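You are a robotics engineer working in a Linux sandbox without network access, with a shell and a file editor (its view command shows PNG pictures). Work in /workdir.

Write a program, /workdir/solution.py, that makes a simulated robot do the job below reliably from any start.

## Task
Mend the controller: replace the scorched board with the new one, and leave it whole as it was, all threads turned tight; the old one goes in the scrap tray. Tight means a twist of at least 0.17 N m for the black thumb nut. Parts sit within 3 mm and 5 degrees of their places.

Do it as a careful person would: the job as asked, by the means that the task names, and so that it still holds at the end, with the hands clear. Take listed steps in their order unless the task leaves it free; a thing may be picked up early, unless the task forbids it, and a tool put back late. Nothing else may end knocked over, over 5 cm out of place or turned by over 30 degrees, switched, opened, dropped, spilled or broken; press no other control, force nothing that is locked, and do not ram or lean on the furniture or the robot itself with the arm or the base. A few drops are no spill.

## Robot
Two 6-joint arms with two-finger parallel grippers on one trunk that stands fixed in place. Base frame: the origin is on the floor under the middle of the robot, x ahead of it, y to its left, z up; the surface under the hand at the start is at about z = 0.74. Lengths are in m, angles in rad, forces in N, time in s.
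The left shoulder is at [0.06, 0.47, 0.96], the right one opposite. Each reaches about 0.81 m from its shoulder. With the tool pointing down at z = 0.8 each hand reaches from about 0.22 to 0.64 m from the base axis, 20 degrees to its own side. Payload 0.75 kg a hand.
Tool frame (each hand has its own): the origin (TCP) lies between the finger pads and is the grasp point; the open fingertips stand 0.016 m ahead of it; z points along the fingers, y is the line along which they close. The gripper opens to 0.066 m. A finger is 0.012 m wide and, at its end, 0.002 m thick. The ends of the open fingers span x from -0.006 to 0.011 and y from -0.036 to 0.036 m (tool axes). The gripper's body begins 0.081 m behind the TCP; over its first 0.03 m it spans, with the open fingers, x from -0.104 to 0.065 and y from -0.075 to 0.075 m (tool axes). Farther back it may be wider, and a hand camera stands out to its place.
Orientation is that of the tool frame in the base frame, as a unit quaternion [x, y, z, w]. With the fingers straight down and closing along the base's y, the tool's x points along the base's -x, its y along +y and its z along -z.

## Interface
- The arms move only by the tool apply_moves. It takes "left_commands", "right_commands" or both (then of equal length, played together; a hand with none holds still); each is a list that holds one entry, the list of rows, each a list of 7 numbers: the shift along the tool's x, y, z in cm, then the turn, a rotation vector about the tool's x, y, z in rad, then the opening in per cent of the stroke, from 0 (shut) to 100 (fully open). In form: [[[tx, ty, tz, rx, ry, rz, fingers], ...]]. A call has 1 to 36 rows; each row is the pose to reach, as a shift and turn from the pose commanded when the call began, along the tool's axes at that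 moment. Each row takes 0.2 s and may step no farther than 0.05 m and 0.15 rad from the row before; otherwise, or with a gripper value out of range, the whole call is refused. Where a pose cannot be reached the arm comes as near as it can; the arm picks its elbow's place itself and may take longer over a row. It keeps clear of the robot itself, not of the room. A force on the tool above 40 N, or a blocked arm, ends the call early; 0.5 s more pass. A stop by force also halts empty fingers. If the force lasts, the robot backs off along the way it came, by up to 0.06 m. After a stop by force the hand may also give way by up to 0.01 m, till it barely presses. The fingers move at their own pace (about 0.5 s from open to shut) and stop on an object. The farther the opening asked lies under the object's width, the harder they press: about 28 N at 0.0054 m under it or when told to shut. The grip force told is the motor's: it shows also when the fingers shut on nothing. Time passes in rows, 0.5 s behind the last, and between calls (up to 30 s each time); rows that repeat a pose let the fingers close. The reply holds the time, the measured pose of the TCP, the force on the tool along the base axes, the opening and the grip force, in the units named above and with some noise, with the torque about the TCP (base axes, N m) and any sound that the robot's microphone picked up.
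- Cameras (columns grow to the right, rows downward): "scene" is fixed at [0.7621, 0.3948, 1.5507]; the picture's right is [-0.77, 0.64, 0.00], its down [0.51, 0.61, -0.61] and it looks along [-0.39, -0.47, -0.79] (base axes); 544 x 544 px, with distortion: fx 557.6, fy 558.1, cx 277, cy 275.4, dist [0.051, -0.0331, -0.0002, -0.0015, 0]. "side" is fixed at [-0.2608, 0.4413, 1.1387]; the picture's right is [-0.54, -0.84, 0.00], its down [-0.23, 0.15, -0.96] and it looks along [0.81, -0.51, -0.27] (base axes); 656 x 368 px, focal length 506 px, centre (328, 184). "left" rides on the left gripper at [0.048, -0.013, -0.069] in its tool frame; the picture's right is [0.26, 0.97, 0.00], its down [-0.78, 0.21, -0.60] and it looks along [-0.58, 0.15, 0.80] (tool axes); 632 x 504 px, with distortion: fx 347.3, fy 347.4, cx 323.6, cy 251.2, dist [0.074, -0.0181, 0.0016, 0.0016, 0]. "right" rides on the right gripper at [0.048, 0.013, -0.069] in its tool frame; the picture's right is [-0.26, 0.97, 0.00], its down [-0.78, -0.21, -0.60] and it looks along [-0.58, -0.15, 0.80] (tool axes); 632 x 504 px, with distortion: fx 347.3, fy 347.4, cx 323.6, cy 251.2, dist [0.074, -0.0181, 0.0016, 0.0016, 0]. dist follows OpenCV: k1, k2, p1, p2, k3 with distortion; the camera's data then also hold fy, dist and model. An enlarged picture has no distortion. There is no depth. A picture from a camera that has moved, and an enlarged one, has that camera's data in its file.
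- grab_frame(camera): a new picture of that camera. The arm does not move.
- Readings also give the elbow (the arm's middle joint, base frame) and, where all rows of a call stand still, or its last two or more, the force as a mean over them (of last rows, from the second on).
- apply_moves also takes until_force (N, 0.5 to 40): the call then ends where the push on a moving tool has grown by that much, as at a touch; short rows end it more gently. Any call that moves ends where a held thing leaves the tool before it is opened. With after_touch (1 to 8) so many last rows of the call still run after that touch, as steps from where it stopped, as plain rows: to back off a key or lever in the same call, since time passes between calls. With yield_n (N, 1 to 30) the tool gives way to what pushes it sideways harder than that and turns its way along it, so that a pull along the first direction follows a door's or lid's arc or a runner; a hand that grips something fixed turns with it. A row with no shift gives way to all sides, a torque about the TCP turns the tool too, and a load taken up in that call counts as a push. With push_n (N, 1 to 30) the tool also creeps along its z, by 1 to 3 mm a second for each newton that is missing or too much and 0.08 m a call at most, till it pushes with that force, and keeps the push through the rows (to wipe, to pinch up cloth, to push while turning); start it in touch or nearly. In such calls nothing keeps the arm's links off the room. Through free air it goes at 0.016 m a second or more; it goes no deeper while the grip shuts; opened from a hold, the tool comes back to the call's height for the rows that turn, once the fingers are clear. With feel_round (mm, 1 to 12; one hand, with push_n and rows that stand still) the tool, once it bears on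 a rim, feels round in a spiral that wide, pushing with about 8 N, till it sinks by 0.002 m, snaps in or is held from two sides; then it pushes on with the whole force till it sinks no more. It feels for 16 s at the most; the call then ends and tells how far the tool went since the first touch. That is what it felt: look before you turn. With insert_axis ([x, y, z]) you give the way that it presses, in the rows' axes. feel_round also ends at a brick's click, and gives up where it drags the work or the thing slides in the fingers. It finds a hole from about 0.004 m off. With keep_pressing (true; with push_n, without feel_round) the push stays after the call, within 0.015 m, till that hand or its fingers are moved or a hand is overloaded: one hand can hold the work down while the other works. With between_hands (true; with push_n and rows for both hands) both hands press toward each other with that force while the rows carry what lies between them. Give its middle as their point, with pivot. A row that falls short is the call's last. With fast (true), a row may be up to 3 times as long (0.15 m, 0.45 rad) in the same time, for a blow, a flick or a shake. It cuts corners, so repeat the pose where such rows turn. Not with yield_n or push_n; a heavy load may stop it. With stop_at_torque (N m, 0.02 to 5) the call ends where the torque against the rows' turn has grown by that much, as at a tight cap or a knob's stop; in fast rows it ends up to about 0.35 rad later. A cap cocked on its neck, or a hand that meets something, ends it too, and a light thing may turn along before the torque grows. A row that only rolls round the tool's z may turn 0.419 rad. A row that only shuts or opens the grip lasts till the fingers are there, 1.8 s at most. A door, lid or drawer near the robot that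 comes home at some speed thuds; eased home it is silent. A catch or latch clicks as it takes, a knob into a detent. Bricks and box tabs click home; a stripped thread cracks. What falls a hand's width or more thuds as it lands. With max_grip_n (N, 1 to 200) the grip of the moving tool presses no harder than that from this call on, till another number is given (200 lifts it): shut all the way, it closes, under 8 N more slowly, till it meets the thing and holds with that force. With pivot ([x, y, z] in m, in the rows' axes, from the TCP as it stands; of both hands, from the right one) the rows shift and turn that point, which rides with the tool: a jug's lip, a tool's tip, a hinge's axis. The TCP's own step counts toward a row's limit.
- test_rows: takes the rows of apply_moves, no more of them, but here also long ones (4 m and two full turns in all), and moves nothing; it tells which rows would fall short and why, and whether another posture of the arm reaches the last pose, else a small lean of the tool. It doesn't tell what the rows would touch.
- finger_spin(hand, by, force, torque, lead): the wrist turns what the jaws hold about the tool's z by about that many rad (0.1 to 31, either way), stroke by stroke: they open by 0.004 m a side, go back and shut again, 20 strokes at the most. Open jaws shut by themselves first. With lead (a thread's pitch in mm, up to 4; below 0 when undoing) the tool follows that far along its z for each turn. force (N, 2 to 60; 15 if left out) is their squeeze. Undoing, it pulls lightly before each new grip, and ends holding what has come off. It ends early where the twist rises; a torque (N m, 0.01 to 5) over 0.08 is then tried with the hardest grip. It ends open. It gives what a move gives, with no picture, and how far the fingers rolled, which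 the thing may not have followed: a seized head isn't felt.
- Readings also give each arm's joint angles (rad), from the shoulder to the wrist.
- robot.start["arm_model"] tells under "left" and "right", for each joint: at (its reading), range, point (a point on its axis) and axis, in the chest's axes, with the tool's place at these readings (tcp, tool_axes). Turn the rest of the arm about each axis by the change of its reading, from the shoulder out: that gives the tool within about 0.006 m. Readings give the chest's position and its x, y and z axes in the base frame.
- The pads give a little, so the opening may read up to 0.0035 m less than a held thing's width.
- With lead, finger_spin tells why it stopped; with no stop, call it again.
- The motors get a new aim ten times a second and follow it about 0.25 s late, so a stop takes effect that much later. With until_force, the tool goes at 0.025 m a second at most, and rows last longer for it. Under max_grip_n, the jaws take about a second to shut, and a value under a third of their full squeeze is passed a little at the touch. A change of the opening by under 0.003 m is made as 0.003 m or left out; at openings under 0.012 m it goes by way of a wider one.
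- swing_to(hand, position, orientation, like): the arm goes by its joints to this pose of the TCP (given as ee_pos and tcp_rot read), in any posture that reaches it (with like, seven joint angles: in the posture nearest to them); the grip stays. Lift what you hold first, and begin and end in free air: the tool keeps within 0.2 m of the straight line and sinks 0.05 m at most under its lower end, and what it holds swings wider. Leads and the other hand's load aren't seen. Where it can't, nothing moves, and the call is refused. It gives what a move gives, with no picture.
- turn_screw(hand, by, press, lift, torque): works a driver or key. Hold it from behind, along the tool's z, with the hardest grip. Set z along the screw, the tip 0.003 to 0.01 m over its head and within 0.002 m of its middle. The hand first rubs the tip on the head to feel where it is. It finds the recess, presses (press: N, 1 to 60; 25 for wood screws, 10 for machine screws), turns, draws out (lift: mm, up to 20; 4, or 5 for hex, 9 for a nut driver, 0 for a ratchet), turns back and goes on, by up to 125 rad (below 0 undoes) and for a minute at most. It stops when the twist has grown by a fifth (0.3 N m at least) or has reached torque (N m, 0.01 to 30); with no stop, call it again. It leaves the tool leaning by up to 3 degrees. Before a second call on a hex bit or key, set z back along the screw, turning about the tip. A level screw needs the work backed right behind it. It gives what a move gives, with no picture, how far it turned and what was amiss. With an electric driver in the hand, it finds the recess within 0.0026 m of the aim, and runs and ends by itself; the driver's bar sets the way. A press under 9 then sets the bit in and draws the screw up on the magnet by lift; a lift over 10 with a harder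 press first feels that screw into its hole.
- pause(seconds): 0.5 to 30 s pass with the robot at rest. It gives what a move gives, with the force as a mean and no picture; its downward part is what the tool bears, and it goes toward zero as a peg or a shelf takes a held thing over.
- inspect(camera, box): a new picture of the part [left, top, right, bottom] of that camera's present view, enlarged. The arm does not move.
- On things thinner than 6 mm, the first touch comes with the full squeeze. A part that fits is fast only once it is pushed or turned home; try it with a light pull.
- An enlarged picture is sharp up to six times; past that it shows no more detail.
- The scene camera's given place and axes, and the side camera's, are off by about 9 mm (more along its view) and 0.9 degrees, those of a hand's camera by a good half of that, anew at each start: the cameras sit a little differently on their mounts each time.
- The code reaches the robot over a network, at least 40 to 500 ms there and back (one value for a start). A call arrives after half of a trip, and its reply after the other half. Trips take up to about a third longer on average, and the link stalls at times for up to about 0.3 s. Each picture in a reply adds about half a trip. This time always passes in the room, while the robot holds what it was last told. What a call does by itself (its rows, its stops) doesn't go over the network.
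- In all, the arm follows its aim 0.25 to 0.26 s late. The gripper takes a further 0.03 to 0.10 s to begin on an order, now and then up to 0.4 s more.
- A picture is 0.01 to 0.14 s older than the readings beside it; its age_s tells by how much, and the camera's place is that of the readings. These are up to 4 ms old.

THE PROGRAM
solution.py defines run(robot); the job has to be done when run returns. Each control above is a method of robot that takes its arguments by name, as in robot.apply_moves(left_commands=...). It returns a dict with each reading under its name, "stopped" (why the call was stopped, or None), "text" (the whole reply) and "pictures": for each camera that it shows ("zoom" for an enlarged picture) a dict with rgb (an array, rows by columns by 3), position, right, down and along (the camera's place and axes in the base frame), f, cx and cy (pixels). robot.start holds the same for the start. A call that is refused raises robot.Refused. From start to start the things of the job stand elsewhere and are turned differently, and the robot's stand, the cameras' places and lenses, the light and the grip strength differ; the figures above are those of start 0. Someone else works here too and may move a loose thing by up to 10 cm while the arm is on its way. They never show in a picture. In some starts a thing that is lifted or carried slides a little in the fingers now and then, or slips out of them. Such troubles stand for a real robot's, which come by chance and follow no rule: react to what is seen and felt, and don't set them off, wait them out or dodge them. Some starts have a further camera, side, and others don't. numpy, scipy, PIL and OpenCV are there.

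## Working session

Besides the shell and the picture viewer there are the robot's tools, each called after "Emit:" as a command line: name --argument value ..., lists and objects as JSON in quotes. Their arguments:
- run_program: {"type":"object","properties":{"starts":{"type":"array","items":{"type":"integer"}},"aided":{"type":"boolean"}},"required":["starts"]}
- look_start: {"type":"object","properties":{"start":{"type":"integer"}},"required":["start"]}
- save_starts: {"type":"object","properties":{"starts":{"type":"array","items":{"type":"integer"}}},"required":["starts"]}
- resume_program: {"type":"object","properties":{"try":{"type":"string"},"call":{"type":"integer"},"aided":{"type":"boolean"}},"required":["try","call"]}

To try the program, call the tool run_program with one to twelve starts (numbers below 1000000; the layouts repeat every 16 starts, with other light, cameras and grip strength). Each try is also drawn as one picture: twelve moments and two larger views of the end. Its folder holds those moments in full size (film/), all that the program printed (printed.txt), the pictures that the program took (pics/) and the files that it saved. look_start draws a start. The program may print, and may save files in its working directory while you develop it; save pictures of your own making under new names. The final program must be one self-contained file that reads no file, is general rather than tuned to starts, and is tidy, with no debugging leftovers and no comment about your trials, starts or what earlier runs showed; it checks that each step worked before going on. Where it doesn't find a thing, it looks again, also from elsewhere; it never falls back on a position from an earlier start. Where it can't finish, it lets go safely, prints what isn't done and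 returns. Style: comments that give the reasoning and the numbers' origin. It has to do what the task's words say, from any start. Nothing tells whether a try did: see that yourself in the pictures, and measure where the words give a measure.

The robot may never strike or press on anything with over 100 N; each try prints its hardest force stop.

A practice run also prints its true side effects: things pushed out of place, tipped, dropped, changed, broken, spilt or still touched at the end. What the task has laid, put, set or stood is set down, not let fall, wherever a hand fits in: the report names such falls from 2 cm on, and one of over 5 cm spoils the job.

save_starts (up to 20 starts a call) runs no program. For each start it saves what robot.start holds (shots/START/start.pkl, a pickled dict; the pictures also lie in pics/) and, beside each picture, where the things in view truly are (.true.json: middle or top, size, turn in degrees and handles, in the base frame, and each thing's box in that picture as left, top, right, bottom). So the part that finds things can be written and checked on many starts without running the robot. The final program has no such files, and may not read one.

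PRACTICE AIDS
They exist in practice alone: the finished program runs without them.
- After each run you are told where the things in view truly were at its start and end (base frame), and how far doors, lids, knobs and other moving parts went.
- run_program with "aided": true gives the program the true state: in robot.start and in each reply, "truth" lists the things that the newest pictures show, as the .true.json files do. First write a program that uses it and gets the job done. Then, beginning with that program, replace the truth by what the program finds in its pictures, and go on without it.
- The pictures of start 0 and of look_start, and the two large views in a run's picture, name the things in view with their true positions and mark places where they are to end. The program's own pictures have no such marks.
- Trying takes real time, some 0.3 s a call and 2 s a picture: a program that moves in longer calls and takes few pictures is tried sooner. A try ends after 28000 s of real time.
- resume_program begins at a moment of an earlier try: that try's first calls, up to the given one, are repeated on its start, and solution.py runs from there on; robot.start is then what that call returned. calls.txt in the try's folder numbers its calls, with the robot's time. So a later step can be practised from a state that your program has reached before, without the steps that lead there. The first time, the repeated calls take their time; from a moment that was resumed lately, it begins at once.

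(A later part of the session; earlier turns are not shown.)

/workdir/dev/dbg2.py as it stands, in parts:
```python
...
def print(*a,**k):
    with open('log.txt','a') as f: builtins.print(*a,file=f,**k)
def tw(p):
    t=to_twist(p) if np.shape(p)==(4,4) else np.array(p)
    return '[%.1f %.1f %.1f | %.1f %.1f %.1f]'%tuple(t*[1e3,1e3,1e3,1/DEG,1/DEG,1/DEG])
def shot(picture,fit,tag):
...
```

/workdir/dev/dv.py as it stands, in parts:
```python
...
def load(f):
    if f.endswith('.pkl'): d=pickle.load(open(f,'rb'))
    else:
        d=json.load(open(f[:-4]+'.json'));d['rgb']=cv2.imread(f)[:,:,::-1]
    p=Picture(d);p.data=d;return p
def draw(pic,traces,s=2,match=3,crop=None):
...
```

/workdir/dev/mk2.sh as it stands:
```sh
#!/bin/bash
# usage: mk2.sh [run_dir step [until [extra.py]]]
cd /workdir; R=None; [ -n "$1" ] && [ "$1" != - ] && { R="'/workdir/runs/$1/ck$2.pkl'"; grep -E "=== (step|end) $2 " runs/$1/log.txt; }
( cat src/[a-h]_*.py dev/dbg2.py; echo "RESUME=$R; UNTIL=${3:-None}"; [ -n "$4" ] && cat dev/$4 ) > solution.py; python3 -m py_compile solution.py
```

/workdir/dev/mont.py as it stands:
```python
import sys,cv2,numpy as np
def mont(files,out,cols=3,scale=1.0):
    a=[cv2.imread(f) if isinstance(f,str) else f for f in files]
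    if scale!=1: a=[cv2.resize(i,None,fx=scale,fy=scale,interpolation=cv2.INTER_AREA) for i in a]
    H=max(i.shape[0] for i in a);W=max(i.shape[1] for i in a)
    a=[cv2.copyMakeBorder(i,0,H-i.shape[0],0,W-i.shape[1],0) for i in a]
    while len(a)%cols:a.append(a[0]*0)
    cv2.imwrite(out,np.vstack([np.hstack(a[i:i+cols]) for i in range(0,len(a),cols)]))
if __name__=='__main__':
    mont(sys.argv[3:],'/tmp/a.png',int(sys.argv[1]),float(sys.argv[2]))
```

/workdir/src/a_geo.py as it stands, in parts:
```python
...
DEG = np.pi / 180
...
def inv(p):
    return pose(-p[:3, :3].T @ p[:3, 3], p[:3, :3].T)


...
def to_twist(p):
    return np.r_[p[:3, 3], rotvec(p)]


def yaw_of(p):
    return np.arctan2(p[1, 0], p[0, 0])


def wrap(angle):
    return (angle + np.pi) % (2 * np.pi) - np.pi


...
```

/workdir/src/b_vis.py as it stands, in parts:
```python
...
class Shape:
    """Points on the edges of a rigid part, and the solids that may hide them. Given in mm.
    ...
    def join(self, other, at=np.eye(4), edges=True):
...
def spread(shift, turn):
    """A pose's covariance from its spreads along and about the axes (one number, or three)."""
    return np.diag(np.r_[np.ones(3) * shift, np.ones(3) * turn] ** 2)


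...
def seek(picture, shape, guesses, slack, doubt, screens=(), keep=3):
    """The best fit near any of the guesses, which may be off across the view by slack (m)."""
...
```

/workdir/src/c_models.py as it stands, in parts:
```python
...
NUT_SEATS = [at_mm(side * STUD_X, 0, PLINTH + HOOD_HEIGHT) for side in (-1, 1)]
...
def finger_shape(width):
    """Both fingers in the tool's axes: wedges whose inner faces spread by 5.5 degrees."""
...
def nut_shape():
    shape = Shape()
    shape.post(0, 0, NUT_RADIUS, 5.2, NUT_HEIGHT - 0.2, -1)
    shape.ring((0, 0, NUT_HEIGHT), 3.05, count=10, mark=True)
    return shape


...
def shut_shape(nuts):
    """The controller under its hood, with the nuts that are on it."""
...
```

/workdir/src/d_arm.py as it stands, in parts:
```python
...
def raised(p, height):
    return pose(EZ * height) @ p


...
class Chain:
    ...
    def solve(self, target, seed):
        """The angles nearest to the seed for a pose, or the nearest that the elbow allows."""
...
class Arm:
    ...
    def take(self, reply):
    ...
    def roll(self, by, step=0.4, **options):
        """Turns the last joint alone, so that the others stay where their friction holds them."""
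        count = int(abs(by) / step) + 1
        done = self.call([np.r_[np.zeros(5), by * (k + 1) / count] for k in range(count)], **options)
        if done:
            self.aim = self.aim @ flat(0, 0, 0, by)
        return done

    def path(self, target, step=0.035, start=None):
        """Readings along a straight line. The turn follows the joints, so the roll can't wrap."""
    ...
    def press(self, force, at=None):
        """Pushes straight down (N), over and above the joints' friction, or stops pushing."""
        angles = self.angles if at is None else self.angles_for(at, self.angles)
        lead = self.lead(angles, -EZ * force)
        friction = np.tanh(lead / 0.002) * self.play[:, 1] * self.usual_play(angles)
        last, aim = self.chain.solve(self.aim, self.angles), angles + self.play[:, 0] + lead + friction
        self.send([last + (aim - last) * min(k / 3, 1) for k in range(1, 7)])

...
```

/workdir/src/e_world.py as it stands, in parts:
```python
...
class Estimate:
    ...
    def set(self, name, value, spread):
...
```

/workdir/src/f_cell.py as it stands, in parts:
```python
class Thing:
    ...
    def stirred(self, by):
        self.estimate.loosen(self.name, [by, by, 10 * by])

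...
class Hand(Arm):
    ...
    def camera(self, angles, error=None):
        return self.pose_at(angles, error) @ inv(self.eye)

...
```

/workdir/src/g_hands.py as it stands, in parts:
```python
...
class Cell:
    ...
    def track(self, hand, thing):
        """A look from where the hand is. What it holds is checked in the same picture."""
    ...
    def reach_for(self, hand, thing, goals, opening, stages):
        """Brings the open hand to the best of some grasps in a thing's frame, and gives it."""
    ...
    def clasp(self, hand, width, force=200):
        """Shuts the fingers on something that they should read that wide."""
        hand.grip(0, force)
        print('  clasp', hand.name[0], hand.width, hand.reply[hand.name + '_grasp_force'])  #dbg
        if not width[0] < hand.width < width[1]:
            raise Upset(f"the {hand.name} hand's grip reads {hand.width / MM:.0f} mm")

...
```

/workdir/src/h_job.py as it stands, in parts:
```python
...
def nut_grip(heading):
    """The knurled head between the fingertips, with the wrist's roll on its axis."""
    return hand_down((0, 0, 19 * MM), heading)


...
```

```bash
cd /workdir && for d in runs/020_*; do echo $d $(ls -l --time-style=full-iso $d/*.pkl | awk '{print $7}' | sort | sed -n '1p;$p' | cut -c1-8) $(tail -1 $d/calls.txt); done; ls -l --time-style=full-iso runs/022_start9/s0*.jpg | awk '{print substr($7,1,8),$9}' | sed 's/runs.022_start9.//' | while read t f; do c=$(echo $f | sed 's/.*_c\([0-9]*\)_.*/\1/'); echo $t $c $(sed -n "${c}p" runs/022_start9/calls.txt); done | head -24
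```

```text
runs/020_start32 02:50:54 02:51:12 14 20.8 s grab_frame
runs/020_start34 02:50:56 02:51:14 14 21.5 s grab_frame
runs/020_start35 02:50:26 02:50:47 14 19.1 s grab_frame
runs/020_start36 02:50:27 02:50:51 14 24.8 s grab_frame
runs/020_start39 02:51:18 02:51:37 14 24.7 s grab_frame
runs/020_start41 02:50:27 02:50:48 14 20.1 s grab_frame
runs/020_start42 02:51:18 02:51:35 14 18.9 s grab_frame
runs/020_start44 02:50:58 02:51:17 14 24.1 s grab_frame
runs/020_start45 02:50:56 02:51:14 14 20.7 s grab_frame
runs/020_start47 02:50:27 02:50:49 14 22.6 s grab_frame
03:08:42 18 18 30.1 s grab_frame
03:08:45 20 20 32.4 s grab_frame
03:08:47 22 22 34.5 s grab_frame
03:09:08 29 29 44.9 s grab_frame
03:09:16 31 31 47.7 s grab_frame
03:09:35 37 37 57.6 s grab_frame
03:09:39 39 39 59.9 s grab_frame
03:09:42 41 41 62.5 s grab_frame
03:09:45 43 43 64.6 s grab_frame
03:10:02 52 52 78.6 s grab_frame
03:10:25 62 62 97.6 s grab_frame
03:10:46 70 70 113.7 s grab_frame
03:11:07 78 78 130.1 s grab_frame
03:11:27 87 87 147.9 s grab_frame
03:11:29 89 89 150.0 s grab_frame
03:11:34 93 93 155.3 s grab_frame
03:11:50 100 100 169.8 s grab_frame
03:12:03 105 105 178.8 s grab_frame
03:12:14 112 112 191.2 s grab_frame
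03:12:22 118 118 200.1 s grab_frame
03:12:37 123 123 209.2 s grab_frame
03:12:50 130 130 221.6 s grab_frame
03:13:03 135 135 230.7 s grab_frame
03:13:06 137 137 232.7 s grab_frame
```

```bash
cd /workdir && sed -n '43,80p' runs/022_start9/calls.txt | awk '{printf "%s %s %s (%.1f)\n",$1,$2,$4,$2-p; p=$2}'; python3 - <<'E'
import pickle
d=pickle.load(open('/workdir/shots/0/start.pkl','rb'))
print(d['arm_model']['right'])
E
```

```text
43 64.6 grab_frame (64.6)
44 66.7 apply_moves (2.1)
45 68.3 apply_moves (1.6)
46 70.0 apply_moves (1.7)
47 71.6 apply_moves (1.6)
48 73.4 apply_moves (1.8)
49 75.1 apply_moves (1.7)
50 76.8 apply_moves (1.7)
51 78.5 apply_moves (1.7)
52 78.6 grab_frame (0.1)
53 80.7 apply_moves (2.1)
54 82.2 apply_moves (1.5)
55 85.7 apply_moves (3.5)
56 87.4 apply_moves (1.7)
57 90.8 apply_moves (3.4)
58 92.5 apply_moves (1.7)
59 94.2 apply_moves (1.7)
60 95.8 apply_moves (1.6)
61 97.5 apply_moves (1.7)
62 97.6 grab_frame (0.1)
63 100.2 apply_moves (2.6)
64 101.6 apply_moves (1.4)
65 105.1 apply_moves (3.5)
66 106.7 apply_moves (1.6)
67 110.2 apply_moves (3.5)
68 111.9 apply_moves (1.7)
69 113.5 apply_moves (1.6)
70 113.7 grab_frame (0.2)
71 116.0 apply_moves (2.3)
72 117.5 apply_moves (1.5)
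73 121.5 apply_moves (4.0)
74 123.1 apply_moves (1.6)
75 126.7 apply_moves (3.6)
76 128.3 apply_moves (1.6)
77 130.0 apply_moves (1.7)
78 130.1 grab_frame (0.1)
79 132.7 apply_moves (2.6)
80 134.1 apply_moves (1.4)
{'at': [0.58521, 0.08255, 0.0, 1.48074, 0.00122, 1.5893, 0.58329], 'range': [[-3.05433, 3.05433], [-1.81514, 1.22173], [0.0, 0.0], [0.03491, 3.10669], [-3.05433, 3.05433], [-1.8326, 2.19911], [-3.05433, 3.05433]], 'point': [[0.06, -0.47, -0.0481], [0.06, -0.47, 0.0], [0.06, -0.47, 0.0], [0.1301, -0.4236, 0.2941], [0.2968, -0.3131, 0.2956], [0.3801, -0.2578, 0.2963], [0.3791, -0.2584, 0.1916]], 'axis': [[0.0, 0.0, 1.0], [-0.5524, 0.8336, 0.0], [0.0, 0.0, 0.0], [-0.5524, 0.8336, 0.0], [0.8336, 0.5524, 0.0076], [-0.5524, 0.8336, 0.0013], [-0.0097, -0.005, -0.9999]], 'slides': [False, False, False, False, False, False, False], 'tcp': [0.3783, -0.2588, 0.0966], 'tool_axes': [[-1.0, -0.0011, 0.009], [-0.0012, 1.0, -0.0049], [-0.0089, -0.005, -0.9999]]}
```

```bash
cd /workdir && cat > dev/x1.py <<'E'
def extra(job):
    hand=job.right;c=job.controller
    job.reach_for(hand,c,[(0,NUT_SEATS[0]@nut_grip(np.pi/2))],0.036,[(0.05,0.006),(0.025,0.002),(0,0.001)])
    job.clasp(hand,(0.017,0.024),200)
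    a0=hand.angles[5];y0=yaw_of(c.pose);cmd=0
    def rep(tag,look=False):
        lag=hand.chain.solve(hand.aim,hand.angles)[5]-hand.angles[5]
        s=''
        if look:
            c.stirred(0.003);job.track(hand,c);s='yaw %.1f'%((yaw_of(c.pose)-y0)/DEG)
        print(tag,'ang %.3f M %.3f lag*K %.3f Fz %.1f w %.4f'%(hand.angles[5]-a0,hand.torque,lag*22,hand.force[2],hand.width),s)
    def turn(n,d,every):
        for k in range(n):
            hand.roll(d);rep('%+.2f'%d,(k+1)%every==0)
    rep('start',True)
    turn(10,-0.02,10)
    turn(5,-0.06,5)
    turn(4,0.06,4)
    turn(14,0.03,7)
    hand.press(10);rep('press10',True)
    turn(10,0.03,5)
    hand.press(20);rep('press20',True)
    turn(12,0.04,6)
E
dev/mk2.sh 022_start9 3 3 x1.py
```

```text
=== step 3 undo the left nut call 39 t 59.7 cpu 2
```

Emit:
resume_program --try "022_start9" --call 39

```text
start 9: the program ran to its end; ended at 130 s after 78 calls; force stops 0; side effects: dr hood is still touched; dr nut0 is still touched; picture: runs/023_start9/film.png
truly, at the start (base frame, m): controller base middle [0.476, -0.145, 0.78], turned -61.0 degrees; fan hood middle [0.476, -0.145, 0.791], turned -61.0 degrees; board middle [0.347, -0.276, 0.773], turned -65.0 degrees; black thumb nut middle [0.446, -0.09, 0.821], turned -61.0 degrees; black thumb nut middle [0.507, -0.201, 0.821], turned -61.0 degrees; scrap top [0.445, 0.13, 0.744], turned -90.0 degrees; card rest middle [0.345, -0.273, 0.751], turned -65.0 degrees; scrap tray middle [0.445, 0.13, 0.754], turned -90.0 degrees; controller leaflet middle [0.71, -0.12, 0.873], turned -97.0 degrees
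truly, at the end (base frame, m): controller base middle [0.392, -0.052, 0.78], turned -61.0 degrees; fan hood middle [0.392, -0.052, 0.791], turned -61.0 degrees; board middle [0.347, -0.276, 0.773], turned -65.0 degrees; black thumb nut middle [0.362, 0.003, 0.821], turned -94.0 degrees; black thumb nut middle [0.422, -0.107, 0.821], turned -61.0 degrees; scrap top [0.445, 0.13, 0.744], turned -90.0 degrees; scrap tray middle [0.445, 0.13, 0.754], turned -90.0 degrees; card rest middle [0.345, -0.273, 0.751], turned -65.0 degrees; label middle [0.443, 0.5, 0.815], turned -90.0 degrees; label feeder middle [0.476, 0.5, 0.777], turned -90.0 degrees; controller leaflet middle [0.71, -0.12, 0.873], turned -97.0 degrees; mailer right inner wall middle [0.357, 0.653, 0.741], turned to 0.0 degrees (shut 90.0, open 0.0)
truly, parts that move: mailer right inner wall turns from 90 (shut) to 0 (open) degrees: 0 at the start, 0 to 0 on the way, 0 at the end
```

```bash
cd /workdir && dev/lastlog 120
```

```text
runs/023_start9/
=== end 3 call 39 t 0
  see r controller 0.75/262 [0.5 -0.3 -0.6 | -0.0 -0.1 -0.1] chi 1
  stage 0.050 miss 2.7 [-0.7 0.7 4.1 | 0.3 -0.1 -0.0]
  see r controller 0.69/208 [0.3 0.3 0.5 | 0.1 -0.1 -0.1] chi 2
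  stage 0.025 miss 1.6 [-0.0 0.4 2.6 | 0.1 -0.3 0.1]
  see r controller 0.69/188 [-0.9 1.0 1.0 | 0.3 0.3 0.1] chi 11
  stage 0.000 miss 1.2 [-0.1 -0.5 -1.9 | -0.2 0.0 0.1]
  clasp r 0.021 29.7
  see r controller 0.62/162 [0.5 -0.6 -0.9 | -0.1 -0.1 -0.2] chi 4
start ang 0.000 M 0.019 lag*K -0.112 Fz 3.9 w 0.0210 yaw -0.2
-0.02 ang -0.005 M 0.078 lag*K -0.449 Fz 2.6 w 0.0210 
-0.02 ang -0.031 M 0.103 lag*K -0.304 Fz 2.0 w 0.0210 
-0.02 ang -0.054 M 0.052 lag*K -0.247 Fz 6.1 w 0.0210 
-0.02 ang -0.075 M 0.065 lag*K -0.224 Fz 7.3 w 0.0210 
-0.02 ang -0.094 M 0.049 lag*K -0.243 Fz -0.1 w 0.0210 
-0.02 ang -0.112 M 0.079 lag*K -0.282 Fz -0.2 w 0.0210 
-0.02 ang -0.129 M 0.049 lag*K -0.354 Fz 0.0 w 0.0210 
-0.02 ang -0.150 M 0.077 lag*K -0.330 Fz 6.9 w 0.0210 
-0.02 ang -0.174 M -0.011 lag*K -0.240 Fz 0.4 w 0.0210 
  see r controller 0.69/185 [-0.3 -0.5 -0.0 | 0.0 0.2 0.5] chi 1
-0.02 ang -0.193 M 0.061 lag*K -0.245 Fz -0.1 w 0.0210 yaw 0.3
-0.06 ang -0.253 M 0.055 lag*K -0.259 Fz -0.4 w 0.0210 
-0.06 ang -0.314 M 0.046 lag*K -0.241 Fz 0.7 w 0.0210 
-0.06 ang -0.373 M 0.040 lag*K -0.266 Fz -0.2 w 0.0210 
-0.06 ang -0.433 M 0.084 lag*K -0.258 Fz 0.8 w 0.0210 
  see r controller 0.74/132 [0.4 -0.5 0.1 | -0.3 -0.3 -0.4] chi 2
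-0.06 ang -0.490 M 0.060 lag*K -0.322 Fz 0.6 w 0.0210 yaw 0.0
+0.06 ang -0.455 M -0.031 lag*K 0.228 Fz -1.0 w 0.0210 
+0.06 ang -0.391 M -0.042 lag*K 0.130 Fz 0.7 w 0.0210 
+0.06 ang -0.335 M -0.040 lag*K 0.216 Fz -0.4 w 0.0210 
  see r controller 0.72/183 [0.4 0.1 -0.1 | 0.1 -0.2 0.1] chi 1
+0.06 ang -0.268 M -0.068 lag*K 0.086 Fz 0.2 w 0.0210 yaw 0.2
+0.03 ang -0.237 M -0.041 lag*K 0.046 Fz 2.2 w 0.0210 
+0.03 ang -0.211 M -0.072 lag*K 0.130 Fz -0.3 w 0.0210 
+0.03 ang -0.183 M -0.086 lag*K 0.175 Fz -0.1 w 0.0210 
+0.03 ang -0.154 M -0.086 lag*K 0.194 Fz 0.0 w 0.0210 
+0.03 ang -0.127 M -0.109 lag*K 0.264 Fz -0.3 w 0.0210 
+0.03 ang -0.092 M -0.087 lag*K 0.152 Fz 0.7 w 0.0210 
  see r controller 0.69/177 [-0.5 0.3 0.4 | 0.1 0.4 -0.1] chi 2
+0.03 ang -0.060 M -0.062 lag*K 0.123 Fz 3.5 w 0.0210 yaw 0.1
+0.03 ang -0.033 M -0.098 lag*K 0.179 Fz -0.3 w 0.0210 
+0.03 ang -0.009 M -0.128 lag*K 0.308 Fz 0.3 w 0.0210 
+0.03 ang 0.024 M -0.095 lag*K 0.239 Fz 0.4 w 0.0210 
+0.03 ang 0.051 M -0.076 lag*K 0.304 Fz -0.1 w 0.0210 
+0.03 ang 0.080 M -0.082 lag*K 0.326 Fz 1.1 w 0.0210 
+0.03 ang 0.112 M -0.140 lag*K 0.278 Fz 0.7 w 0.0210 
  see r controller 0.64/162 [0.3 0.0 -0.5 | -0.0 -0.3 -0.3] chi 1
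+0.03 ang 0.146 M -0.153 lag*K 0.212 Fz 0.7 w 0.0210 yaw -0.2
  see r controller 0.62/162 [0.5 -0.1 -0.2 | -0.0 -0.2 0.0] chi 1
press10 ang 0.147 M 0.076 lag*K -0.123 Fz 12.7 w 0.0210 yaw -0.1
+0.03 ang 0.168 M -0.074 lag*K 0.077 Fz 15.3 w 0.0210 
+0.03 ang 0.192 M -0.114 lag*K 0.206 Fz 9.6 w 0.0207 
+0.03 ang 0.218 M -0.105 lag*K 0.296 Fz 10.5 w 0.0207 
+0.03 ang 0.258 M -0.033 lag*K 0.074 Fz 11.7 w 0.0207 
  see r controller 0.64/118 [-0.9 0.5 -0.8 | 0.1 0.7 0.2] chi 9
+0.03 ang 0.285 M -0.049 lag*K 0.150 Fz 12.0 w 0.0207 yaw 0.0
+0.03 ang 0.319 M 0.056 lag*K 0.053 Fz 11.2 w 0.0207 
+0.03 ang 0.349 M -0.048 lag*K 0.059 Fz 10.3 w 0.0204 
+0.03 ang 0.372 M -0.098 lag*K 0.214 Fz 10.7 w 0.0204 
+0.03 ang 0.403 M -0.120 lag*K 0.186 Fz 12.2 w 0.0204 
  see r controller 0.80/106 [0.5 -0.7 0.1 | -0.3 -0.0 -0.1] chi 0
+0.03 ang 0.432 M -0.093 lag*K 0.227 Fz 15.4 w 0.0204 yaw -0.1
  see r controller 0.70/78 [-1.5 1.3 -1.6 | 0.8 0.9 0.1] chi 13
press20 ang 0.435 M -0.033 lag*K -0.159 Fz 22.3 w 0.0204 yaw 0.3
+0.04 ang 0.445 M -0.238 lag*K 0.500 Fz 18.6 w 0.0204 
+0.04 ang 0.489 M -0.105 lag*K 0.411 Fz 19.9 w 0.0204 
+0.04 ang 0.532 M -0.171 lag*K 0.349 Fz 21.3 w 0.0204 
+0.04 ang 0.573 M -0.195 lag*K 0.330 Fz 20.9 w 0.0204 
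+0.04 ang 0.614 M -0.176 lag*K 0.305 Fz 20.0 w 0.0204 
  see r controller 0.78/129 [1.4 0.1 0.2 | 0.2 -0.4 -0.4] chi 4
+0.04 ang 0.653 M -0.128 lag*K 0.330 Fz 19.4 w 0.0204 yaw -0.1
+0.04 ang 0.691 M -0.264 lag*K 0.365 Fz 19.4 w 0.0204 
+0.04 ang 0.730 M -0.215 lag*K 0.387 Fz 22.2 w 0.0204 
+0.04 ang 0.766 M -0.235 lag*K 0.475 Fz 19.0 w 0.0204 
+0.04 ang 0.806 M -0.271 lag*K 0.472 Fz 18.9 w 0.0204 
+0.04 ang 0.840 M -0.274 lag*K 0.612 Fz 17.9 w 0.0204 
  see r controller 0.73/140 [0.4 -0.9 0.3 | -0.5 -0.2 -0.0] chi 2
+0.04 ang 0.885 M -0.331 lag*K 0.496 Fz 23.6 w 0.0204 yaw -0.1
```

```bash
cd /workdir && cat > dev/x2.py <<'E'
def extra(job):
    hand=job.right;c=job.controller
    job.reach_for(hand,c,[(0,NUT_SEATS[0]@nut_grip(np.pi/2))],0.036,[(0.05,0.006),(0.025,0.002),(0,0.0007)])
    job.clasp(hand,(0.017,0.024),200)
    a0=hand.angles[5];y0=yaw_of(c.pose)
    def rep(tag,look=False):
        s=''
        if look:
            c.stirred(0.003);job.track(hand,c);s='yaw %.1f'%((yaw_of(c.pose)-y0)/DEG)
        print(tag,'ang %.3f M %.3f Fz %.1f w %.4f'%(hand.angles[5]-a0,hand.torque,hand.force[2],hand.width),s)
    rep('start',True)
    for T in (0.08,0.12,0.16,0.2,0.25):
        ok=hand.roll(-0.3,step=0.04,stop_at_torque=T);rep('undo %.2f %s'%(T,ok))
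        if ok:break
    for T in (0.05,0.1,0.15,0.2,0.25,0.3):
        hand.roll(a0-1.2-hand.angles[5]);rep('back')
        ok=hand.roll(2.4,step=0.07,stop_at_torque=T);rep('tight %.2f %s'%(T,ok),True)
        if T==0.1:print(hand.reply['text'],[k for k in hand.reply if k.startswith('right')])
        hand.take(job.robot.pause(seconds=1));rep('pause')
        if T==0.1:print(hand.reply['text'])
        if ok:break
E
dev/mk2.sh 022_start9 3 3 x2.py
```

```text
=== step 3 undo the left nut call 39 t 59.7 cpu 2
```

Emit:
resume_program --try "022_start9" --call 39

```text
start 9: the program ran to its end; ended at 149 s after 39 calls; force stops 0; side effects: dr nut0 is still touched; picture: runs/024_start9/film.png
truly, at the start (base frame, m): controller base middle [0.476, -0.145, 0.78], turned -61.0 degrees; fan hood middle [0.476, -0.145, 0.791], turned -61.0 degrees; board middle [0.347, -0.276, 0.773], turned -65.0 degrees; black thumb nut middle [0.446, -0.09, 0.821], turned -61.0 degrees; black thumb nut middle [0.507, -0.201, 0.821], turned -61.0 degrees; scrap top [0.445, 0.13, 0.744], turned -90.0 degrees; card rest middle [0.345, -0.273, 0.751], turned -65.0 degrees; scrap tray middle [0.445, 0.13, 0.754], turned -90.0 degrees; controller leaflet middle [0.71, -0.12, 0.873], turned -97.0 degrees
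truly, at the end (base frame, m): controller base middle [0.393, -0.053, 0.78], turned -62.0 degrees; fan hood middle [0.393, -0.053, 0.791], turned -62.0 degrees; board middle [0.347, -0.276, 0.773], turned -65.0 degrees; black thumb nut middle [0.363, 0.003, 0.821], turned -86.0 degrees; black thumb nut middle [0.423, -0.108, 0.821], turned -62.0 degrees; scrap top [0.445, 0.13, 0.744], turned -90.0 degrees; scrap tray middle [0.445, 0.13, 0.754], turned -90.0 degrees; card rest middle [0.345, -0.273, 0.751], turned -65.0 degrees; label middle [0.443, 0.5, 0.815], turned -90.0 degrees; label feeder middle [0.476, 0.5, 0.777], turned -90.0 degrees; controller leaflet middle [0.71, -0.12, 0.873], turned -97.0 degrees; mailer right inner wall middle [0.357, 0.653, 0.741], turned to 0.0 degrees (shut 90.0, open 0.0)
truly, parts that move: mailer right inner wall turns from 90 (shut) to 0 (open) degrees: 0 at the start, 0 to 0 on the way, 0 at the end
```

```bash
cd /workdir && dev/lastlog 220 | grep -v "^left\|^chest"
```

```text
runs/024_start9/
=== end 3 call 39 t 0
  see r controller 0.72/257 [0.6 -0.1 -0.0 | 0.1 -0.1 -0.1] chi 1
  stage 0.050 miss 2.2 [0.9 0.7 3.1 | 0.4 -0.2 -0.1]
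  see r controller 0.71/216 [0.3 0.2 -0.0 | 0.1 -0.1 -0.0] chi 1
  stage 0.025 miss 0.3 [0.2 -0.2 0.2 | -0.0 -0.0 0.3]
  see r controller 0.68/186 [-0.5 0.4 0.6 | 0.2 0.2 0.1] chi 3
  stage 0.000 miss 0.5 [0.1 -0.1 -0.9 | 0.0 -0.0 0.1]
  clasp r 0.021 29.8
  see r controller 0.70/186 [0.5 -0.3 -0.3 | 0.0 -0.3 -0.1] chi 2
start ang 0.000 M -0.033 Fz 0.2 w 0.0210 yaw -0.0
undo 0.08 True ang -0.297 M 0.021 Fz 2.2 w 0.0210 
back ang -1.195 M 0.035 Fz 1.0 w 0.0210 
  STOP 56 stopped in row 18 (right hand): the torque grew by the amount asked; the commanded pose is now the measured one
  see r controller 0.65/168 [-0.2 -0.1 -0.1 | 0.0 0.2 0.0] chi 0
tight 0.05 False ang -0.063 M 0.076 Fz 0.4 w 0.0210 yaw -0.0
pause ang -0.066 M 0.028 Fz -0.2 w 0.0210 
back ang -1.195 M 0.023 Fz 4.4 w 0.0210 
  STOP 60 stopped in row 20 (right hand): the torque grew by the amount asked; the commanded pose is now the measured one
  see r controller 0.71/192 [0.5 -0.0 -0.1 | 0.0 -0.3 -0.0] chi 1
tight 0.10 False ang 0.092 M 0.119 Fz 0.1 w 0.0210 yaw 0.0
t: 98.9
right_ee_pos: [0.359, 0.0113, 0.8336]
right_tcp_rot: [-0.248, 0.968, -0.001, 0.028]
right_contact_force: [-2.2, -1.1, 0.1]
right_moment: [0.2, -0.11, -0.11]
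right_width: 0.021
right_grasp_force: 30.3
right_joint angles: [1.03, 0.873, 0.0, 0.948, -0.042, 1.281, 0.538]
right_elbow: [0.1979, -0.2399, 1.107]
right joints allow a turn about the tool's z of: [2.443, -3.491]
stopped in row 20 (right hand): the torque grew by the amount asked; the commanded pose is now the measured one ['right_ee_pos', 'right_tcp_rot', 'right_contact_force', 'right_moment', 'right_width', 'right_grasp_force',
pause ang 0.086 M -0.002 Fz 0.2 w 0.0210 
t: 100.9
right_ee_pos: [0.359, 0.0113, 0.8336]
right_tcp_rot: [-0.252, 0.967, -0.001, 0.028]
right_contact_force: [-0.8, -1.0, -0.4]
right_mean force: [-0.92, -1.47, 0.25]
right_moment: [0.16, -0.04, 0.01]
right_width: 0.021
right_grasp_force: 30.4
right_joint angles: [1.03, 0.873, 0.0, 0.948, -0.042, 1.283, 0.531]
right_elbow: [0.1979, -0.2399, 1.107]
back ang -1.190 M 0.033 Fz 5.6 w 0.0210 
  STOP 64 stopped in row 27 (right hand): the torque grew by the amount asked; the commanded pose is now the measured one
  see r controller 0.85/101 [0.2 1.0 -1.2 | 0.7 0.1 -0.1] chi 2
tight 0.15 False ang 0.469 M 0.143 Fz -0.3 w 0.0204 yaw 0.1
pause ang 0.459 M 0.043 Fz 0.0 w 0.0204 
back ang -1.192 M -0.033 Fz 0.0 w 0.0204 
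  STOP 68 stopped in row 27 (right hand): the torque grew by the amount asked; the commanded pose is now the measured one
  see r controller 0.77/128 [0.3 0.2 0.0 | 0.3 -0.1 -0.1] chi 1
tight 0.20 False ang 0.555 M 0.176 Fz 0.0 w 0.0204 yaw 0.0
pause ang 0.546 M 0.041 Fz -0.1 w 0.0204 
back ang -1.192 M 0.022 Fz 1.3 w 0.0204 
  STOP 72 stopped in row 29 (right hand): the torque grew by the amount asked; the commanded pose is now the measured one
  see r controller 0.83/133 [0.4 0.3 0.2 | -0.2 0.1 -0.6] chi 1
tight 0.25 False ang 0.693 M 0.086 Fz 0.1 w 0.0204 yaw -0.5
pause ang 0.688 M 0.050 Fz 0.1 w 0.0204 
back ang -1.195 M 0.028 Fz 0.4 w 0.0204 
  see r controller 0.71/166 [0.1 -1.1 0.7 | -0.6 -0.1 -0.2] chi 3
tight 0.30 True ang 1.175 M -0.195 Fz 2.3 w 0.0201 yaw -0.7
pause ang 1.183 M -0.146 Fz 3.8 w 0.0201 
```

```bash
cd /workdir && ls runs/024_start9/pics | head -30; python3 - <<'E'
import cv2,glob,numpy as np
fs=sorted(glob.glob('/workdir/runs/024_start9/pics/*right.png'))[-7:]
ims=[cv2.resize(cv2.imread(f)[130:290,260:430],None,fx=2.2,fy=2.2,interpolation=cv2.INTER_CUBIC) for f in fs]
ims=[np.clip((i/255.)**0.6*255,0,255).astype(np.uint8) for i in ims];ims.append(ims[0]*0)
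cv2.imwrite('/tmp/a.png',np.vstack([np.hstack(ims[:4]),np.hstack(ims[4:])]))
import json
for f in fs: print(f[-14:],json.load(open(f[:-3]+'json'))['position'])
E
```

```text
051_right.json
051_right.png
053_right.json
053_right.png
055_right.json
055_right.png
066_right.json
066_right.png
068_right.json
068_right.png
074_right.json
074_right.png
079_right.json
079_right.png
084_right.json
084_right.png
089_right.json
089_right.png
094_right.json
094_right.png
099_right.json
099_right.png
/068_right.png [0.3084, -0.0054, 0.9]
/074_right.png [0.3094, -0.0086, 0.8999]
/079_right.png [0.3069, -0.0013, 0.8999]
/084_right.png [0.3055, 0.017, 0.8998]
/089_right.png [0.3063, 0.0211, 0.8998]
/094_right.png [0.3086, 0.0279, 0.8998]
/099_right.png [0.3187, 0.0501, 0.9011]
```

View /tmp/a.png

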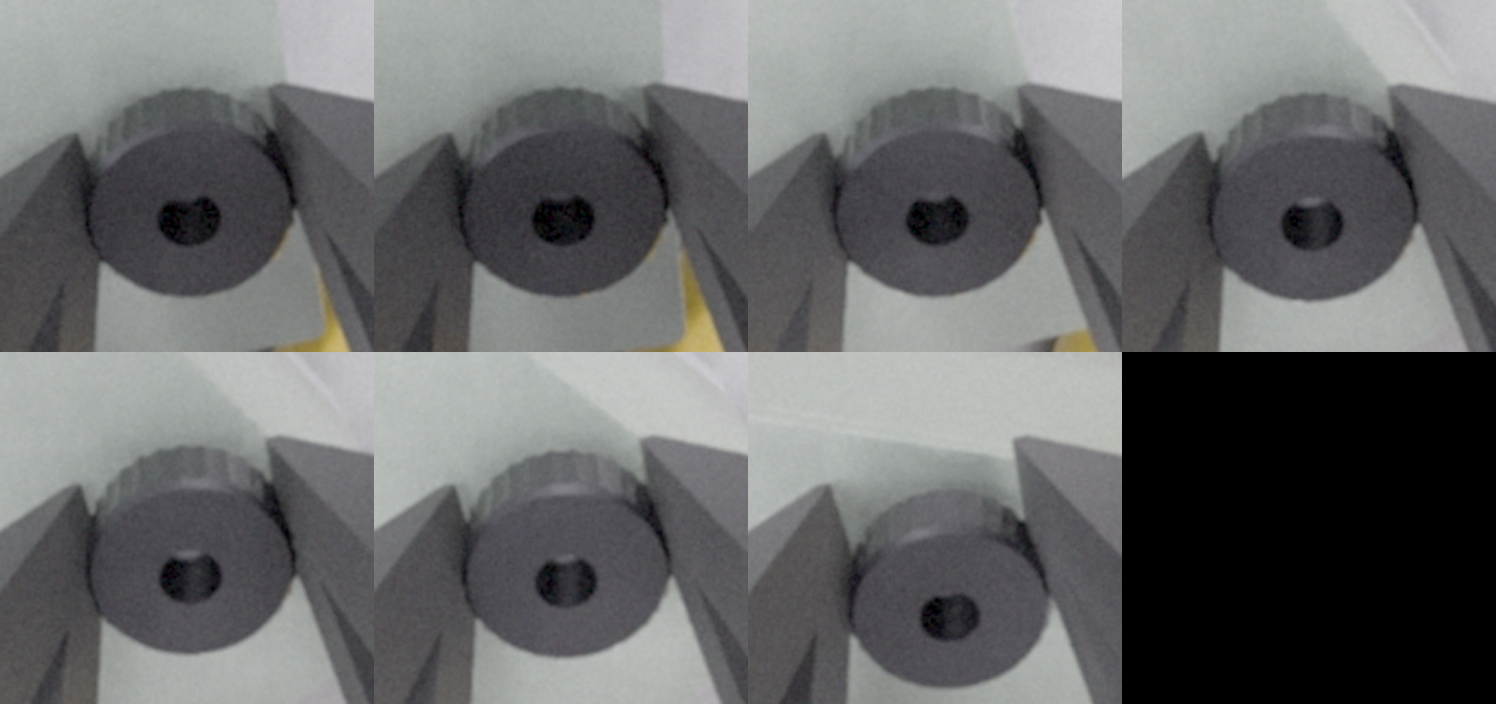

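```bash
cd /workdir && cat dev/dv.py; ls runs/022_start9/pics | wc -l;  ls runs/022_start9/pics | grep png | tr '\n' ' '; cat runs/022_start9/pics/$(ls runs/022_start9/pics | grep json | tail -1)
```

```text
import sys,pickle,json,glob
sys.path.insert(0,'/workdir/dev')
import os
for f in sorted(glob.glob('/workdir/src/[a-e]_*.py')): exec(compile(open(f).read(),f,'exec'))
from mont import mont
np.set_printoptions(precision=4, suppress=True, linewidth=200)
def load(f):
    if f.endswith('.pkl'): d=pickle.load(open(f,'rb'))
    else:
        d=json.load(open(f[:-4]+'.json'));d['rgb']=cv2.imread(f)[:,:,::-1]
    p=Picture(d);p.data=d;return p
def draw(pic,traces,s=2,match=3,crop=None):
    im=cv2.resize(pic.rgb[:,:,::-1],None,fx=s,fy=s,interpolation=cv2.INTER_CUBIC)
    for t in traces if isinstance(traces,list) else [traces]:
        if len(t.pixels)==0: continue
        sh,cl=t.match(match)
        for p,a,b in zip(t.pixels,sh,cl):
            col=(0,255,0) if abs(a)<1 and b>0.3 else (0,0,255)
            cv2.circle(im,tuple((((p+0.5)*s-0.5)*16).round().astype(int)),16,col,-1,cv2.LINE_AA,4)
    if crop: im=im[crop[1]*s:crop[3]*s,crop[0]*s:crop[2]*s]
    return im
def grid(pic,box,s,gamma=1.0):
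    im=cv2.resize(pic.rgb[box[1]:box[3],box[0]:box[2],::-1],None,fx=s,fy=s,interpolation=cv2.INTER_CUBIC)
    im=(255*(im/255.)**gamma).astype(np.uint8)
    st=10 if s>=5 else 20 if s>=2.5 else 50
    for x in range(-(-box[0]//st)*st,box[2],st):
        X=int((x-box[0]+0.5)*s);cv2.line(im,(X,0),(X,6),(0,0,255));cv2.putText(im,str(x),(X-10,17),0,0.35,(0,0,255))
        for y in range(-(-box[1]//st)*st,box[3],st): cv2.circle(im,(X,int((y-box[1]+0.5)*s)),1,(0,0,255),-1)
    for y in range(-(-box[1]//st)*st,box[3],st):
        Y=int((y-box[1]+0.5)*s);cv2.putText(im,str(y),(2,Y+4),0,0.35,(0,0,255))
    return im
def bundle(views,build,par,free,reaches=(8,5,3,3,2,2),verbose=True,sig=3.0):
    """views: dicts with pic, seen, key(optional), prior=(T,sig6) optional; build(par,view)->Shape"""
    par=dict(par);par0=dict(par)
    for reach in reaches:
        n=len(free);N=n+6*len(views);H=np.zeros((N,N));g=np.zeros(N);st=[]
        for i,v in enumerate(views):
            sh=build(par,v);t=Trace(v['pic'],sh,v['seen'],v.get('screens',()))
            if len(t.pixels)==0: H[n+6*i:n+6*i+6,n+6*i:n+6*i+6]+=np.eye(6);continue
            d,cl=t.match(reach);J=np.zeros((len(d),n+6));eye=inv(v['seen'])[:3,3]
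            pr=lambda T,P:np.sum((v['pic'].project(carry(T,P))-t.pixels)*t.normal,1)
            for k,name in enumerate(free):
                for e in (1e-2,-1e-2):
                    s2=build({**par,name:par[name]+e},v)
                    if len(s2.rows)==len(sh.rows) and len(s2.posts)==len(sh.posts):
                        J[:,k]=pr(v['seen'],s2.edges(eye)[0][t.index])/e;break
            for k in range(6): J[:,n+k]=pr(v['seen']@from_twist(np.eye(6)[k]*1e-5),t.place)/1e-5
            w=cl*t.weight/(1+(d/(0.35*reach))**2)/0.5**2
            idx=np.r_[np.arange(n),n+6*i+np.arange(6)]
            H[np.ix_(idx,idx)]+=J.T@(J*w[:,None]);g[idx]+=J.T@(w*d)
            T0,s6=v.get('prior',(v['seen'],np.r_[[0.02]*3,[0.1]*3]))
            e=to_twist(inv(v['seen'])@T0);H[idx[n:],idx[n:]]+=1/s6**2;g[idx[n:]]+=e/s6**2
            st.append((np.mean((np.abs(d)<1)&(cl>0.3)),np.sqrt(np.sum(w*d*d)/w.sum())));v['trace']=t
        for k,name in enumerate(free): H[k,k]+=1/sig**2;g[k]+=(par0[name]-par[name])/sig**2
        x=np.linalg.solve(H,g)
        for k,name in enumerate(free): par[name]+=x[k]
        for i,v in enumerate(views): v['seen']=v['seen']@from_twist(x[n+6*i:n+6*i+6])
    if verbose:
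        C=np.sqrt(np.diag(np.linalg.inv(H)))
        print(' '.join('%s=%.2f(%.2f)'%(nm,par[nm],C[k]) for k,nm in enumerate(free)));print(np.array(st).T.round(2))
    return par
def pnp(pic,P,uv,guess):
    K=np.array([[pic.f[0],0,pic.c[0]],[0,pic.f[1],pic.c[1]],[0,0,1]])
    ok,r,t=cv2.solvePnP(np.array(P,float)*MM,np.array(uv,float),K,None,rotvec(guess).reshape(3,1).copy(),guess[:3,3].reshape(3,1).copy(),True)
    return pose(t.ravel(),rot(r.ravel()))
def hit(pic,seen,uv,axis,val):
    C=inv(seen);d=C[:3,:3]@pic.rays(uv);return ((C[:3,3]+d*(val*MM-C[axis,3])/d[axis])/MM).round(1)
exec(open('/workdir/dev/dbg.py').read());del print
def tool(r,h): return pose(r[h+'_ee_pos'],Rotation.from_quat(r[h+'_tcp_rot']).as_matrix())
MOUNT={'left':from_twist(np.array([0.0478,-0.0128,-0.0691,-0.5438,-0.4182,1.2641])),'right':from_twist(np.array([0.0477,0.0129,-0.0693,-0.4475,-0.5822,1.7591]))}
82
023_right.png 026_right.png 028_right.png 037_right.png 039_right.png 047_right.png 049_right.png 051_right.png 054_right.png 066_right.png 079_right.png 089_right.png 099_right.png 110_right.png 112_right.png 117_right.png 125_right.png 131_right.png 139_right.png 146_right.png 152_right.png 160_right.png 165_right.png 168_right.png 173_right.png 180_right.png 184_right.png 187_right.png 191_right.png 199_right.png 201_right.png 210_right.png 215_right.png 226_right.png 234_right.png 236_right.png 245_right.png 250_right.png 256_right.png 261_right.png 265_right.png {"position": [0.4339, -0.0603, 0.9091], "right": [0.8547, -0.5174, 0.0411], "down": [-0.4406, -0.6813, 0.5846], "along": [-0.2745, -0.5178, -0.8103], "f": 347.3, "cx": 323.6, "cy": 251.2, "fy": 347.4, "dist": [0.074, -0.0181, 0.0016, 0.0016, 0], "model": "radial", "age_s": 0.109}
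```

```bash
cd /workdir && cat > dev/off.py <<'E'
import sys,pickle,json,glob,os,builtins
sys.path.insert(0,'/workdir/dev')
from mont import mont
_dv=open('/workdir/dev/dv.py').read()
for f in sorted(glob.glob('/workdir/src/[a-h]_*.py')): exec(compile(open(f).read(),f,'exec'))
exec(_dv[_dv.index('def load'):_dv.index("exec(open('/workdir/dev/dbg.py')")])
np.set_printoptions(precision=3, suppress=True, linewidth=200)
def tw(p):
    t=to_twist(p) if np.shape(p)==(4,4) else np.array(p)
    return '[%.1f %.1f %.1f | %.1f %.1f %.1f]'%tuple(t*[1e3,1e3,1e3,1/DEG,1/DEG,1/DEG])
def shot(*a): pass
def thaw(run,n):
    class U(pickle.Unpickler):
        def persistent_load(s,i): return None if i=='robot' else globals()[i]
    return U(open('/workdir/runs/%s/ck%d.pkl'%(run,n),'rb')).load()[0]
def photo_of(job,f,width):
    p=load(f);hand=job.left if 'left' in os.path.basename(f) else job.right
    p.hand=hand;p.angles=hand.chain.solve(p.told@inv(hand.mount),hand.angles);p.angles[5]=wrap(p.angles[5])
    p.fingers=Shape().join(finger_shape(width),hand.eye).solids
    return p
E
cat > dev/m20.py <<'E'
exec(open('/workdir/dev/off.py').read())
fs=sorted(glob.glob('runs/022_start9/pics/*right.png'))
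views=[]
for k,ck,nuts in [(6,3,{0,1}),(7,3,{0,1}),(8,3,{0,1}),(9,3,{1}),(11,3,{1}),(26,4,{1}),(27,4,{1}),(28,4,set()),(31,4,set()),(36,4,set()),(40,4,set())]:
    job=thaw('022_start9',ck);p=photo_of(job,fs[k],0.036 if k>6 else 0.066)
    g=inv(p.hand.camera(p.angles))@job.controller.pose
    sh=shut_shape(nuts).join(nut_shape(),raised(NUT_SEATS[ck-3],0.003),False)
    fit=seek(p,sh,[g],0.006,spread(0.004,0.02),p.fingers)
    print(k,fit.share,fit.count);views.append(dict(pic=p,seen=fit.seen,screens=p.fingers,nuts=nuts,stud=ck-3,trace=fit.trace))
pickle.dump([(v['seen']) for v in views],open('/tmp/seen.pkl','wb'))
ims=[draw(v['pic'],v['trace'],2,crop=(0,0,480,330)) for v in (views[2],views[3],views[6],views[8])]
cv2.imwrite('/tmp/a.png',np.vstack([np.hstack(ims[:2]),np.hstack(ims[2:])]))
E
python3 dev/m20.py
```

```text
6 0.8206639776605645 333
7 0.7565543071161048 278
8 0.7467076382791922 213
9 0.7700617283950618 126
11 0.7836797536566589 128
26 0.8531317494600432 186
27 0.8677824267782427 123
28 0.7171514543630894 85
31 0.7703631010794899 92
36 0.6547619047619049 85
40 0.31176470588235294 29
```

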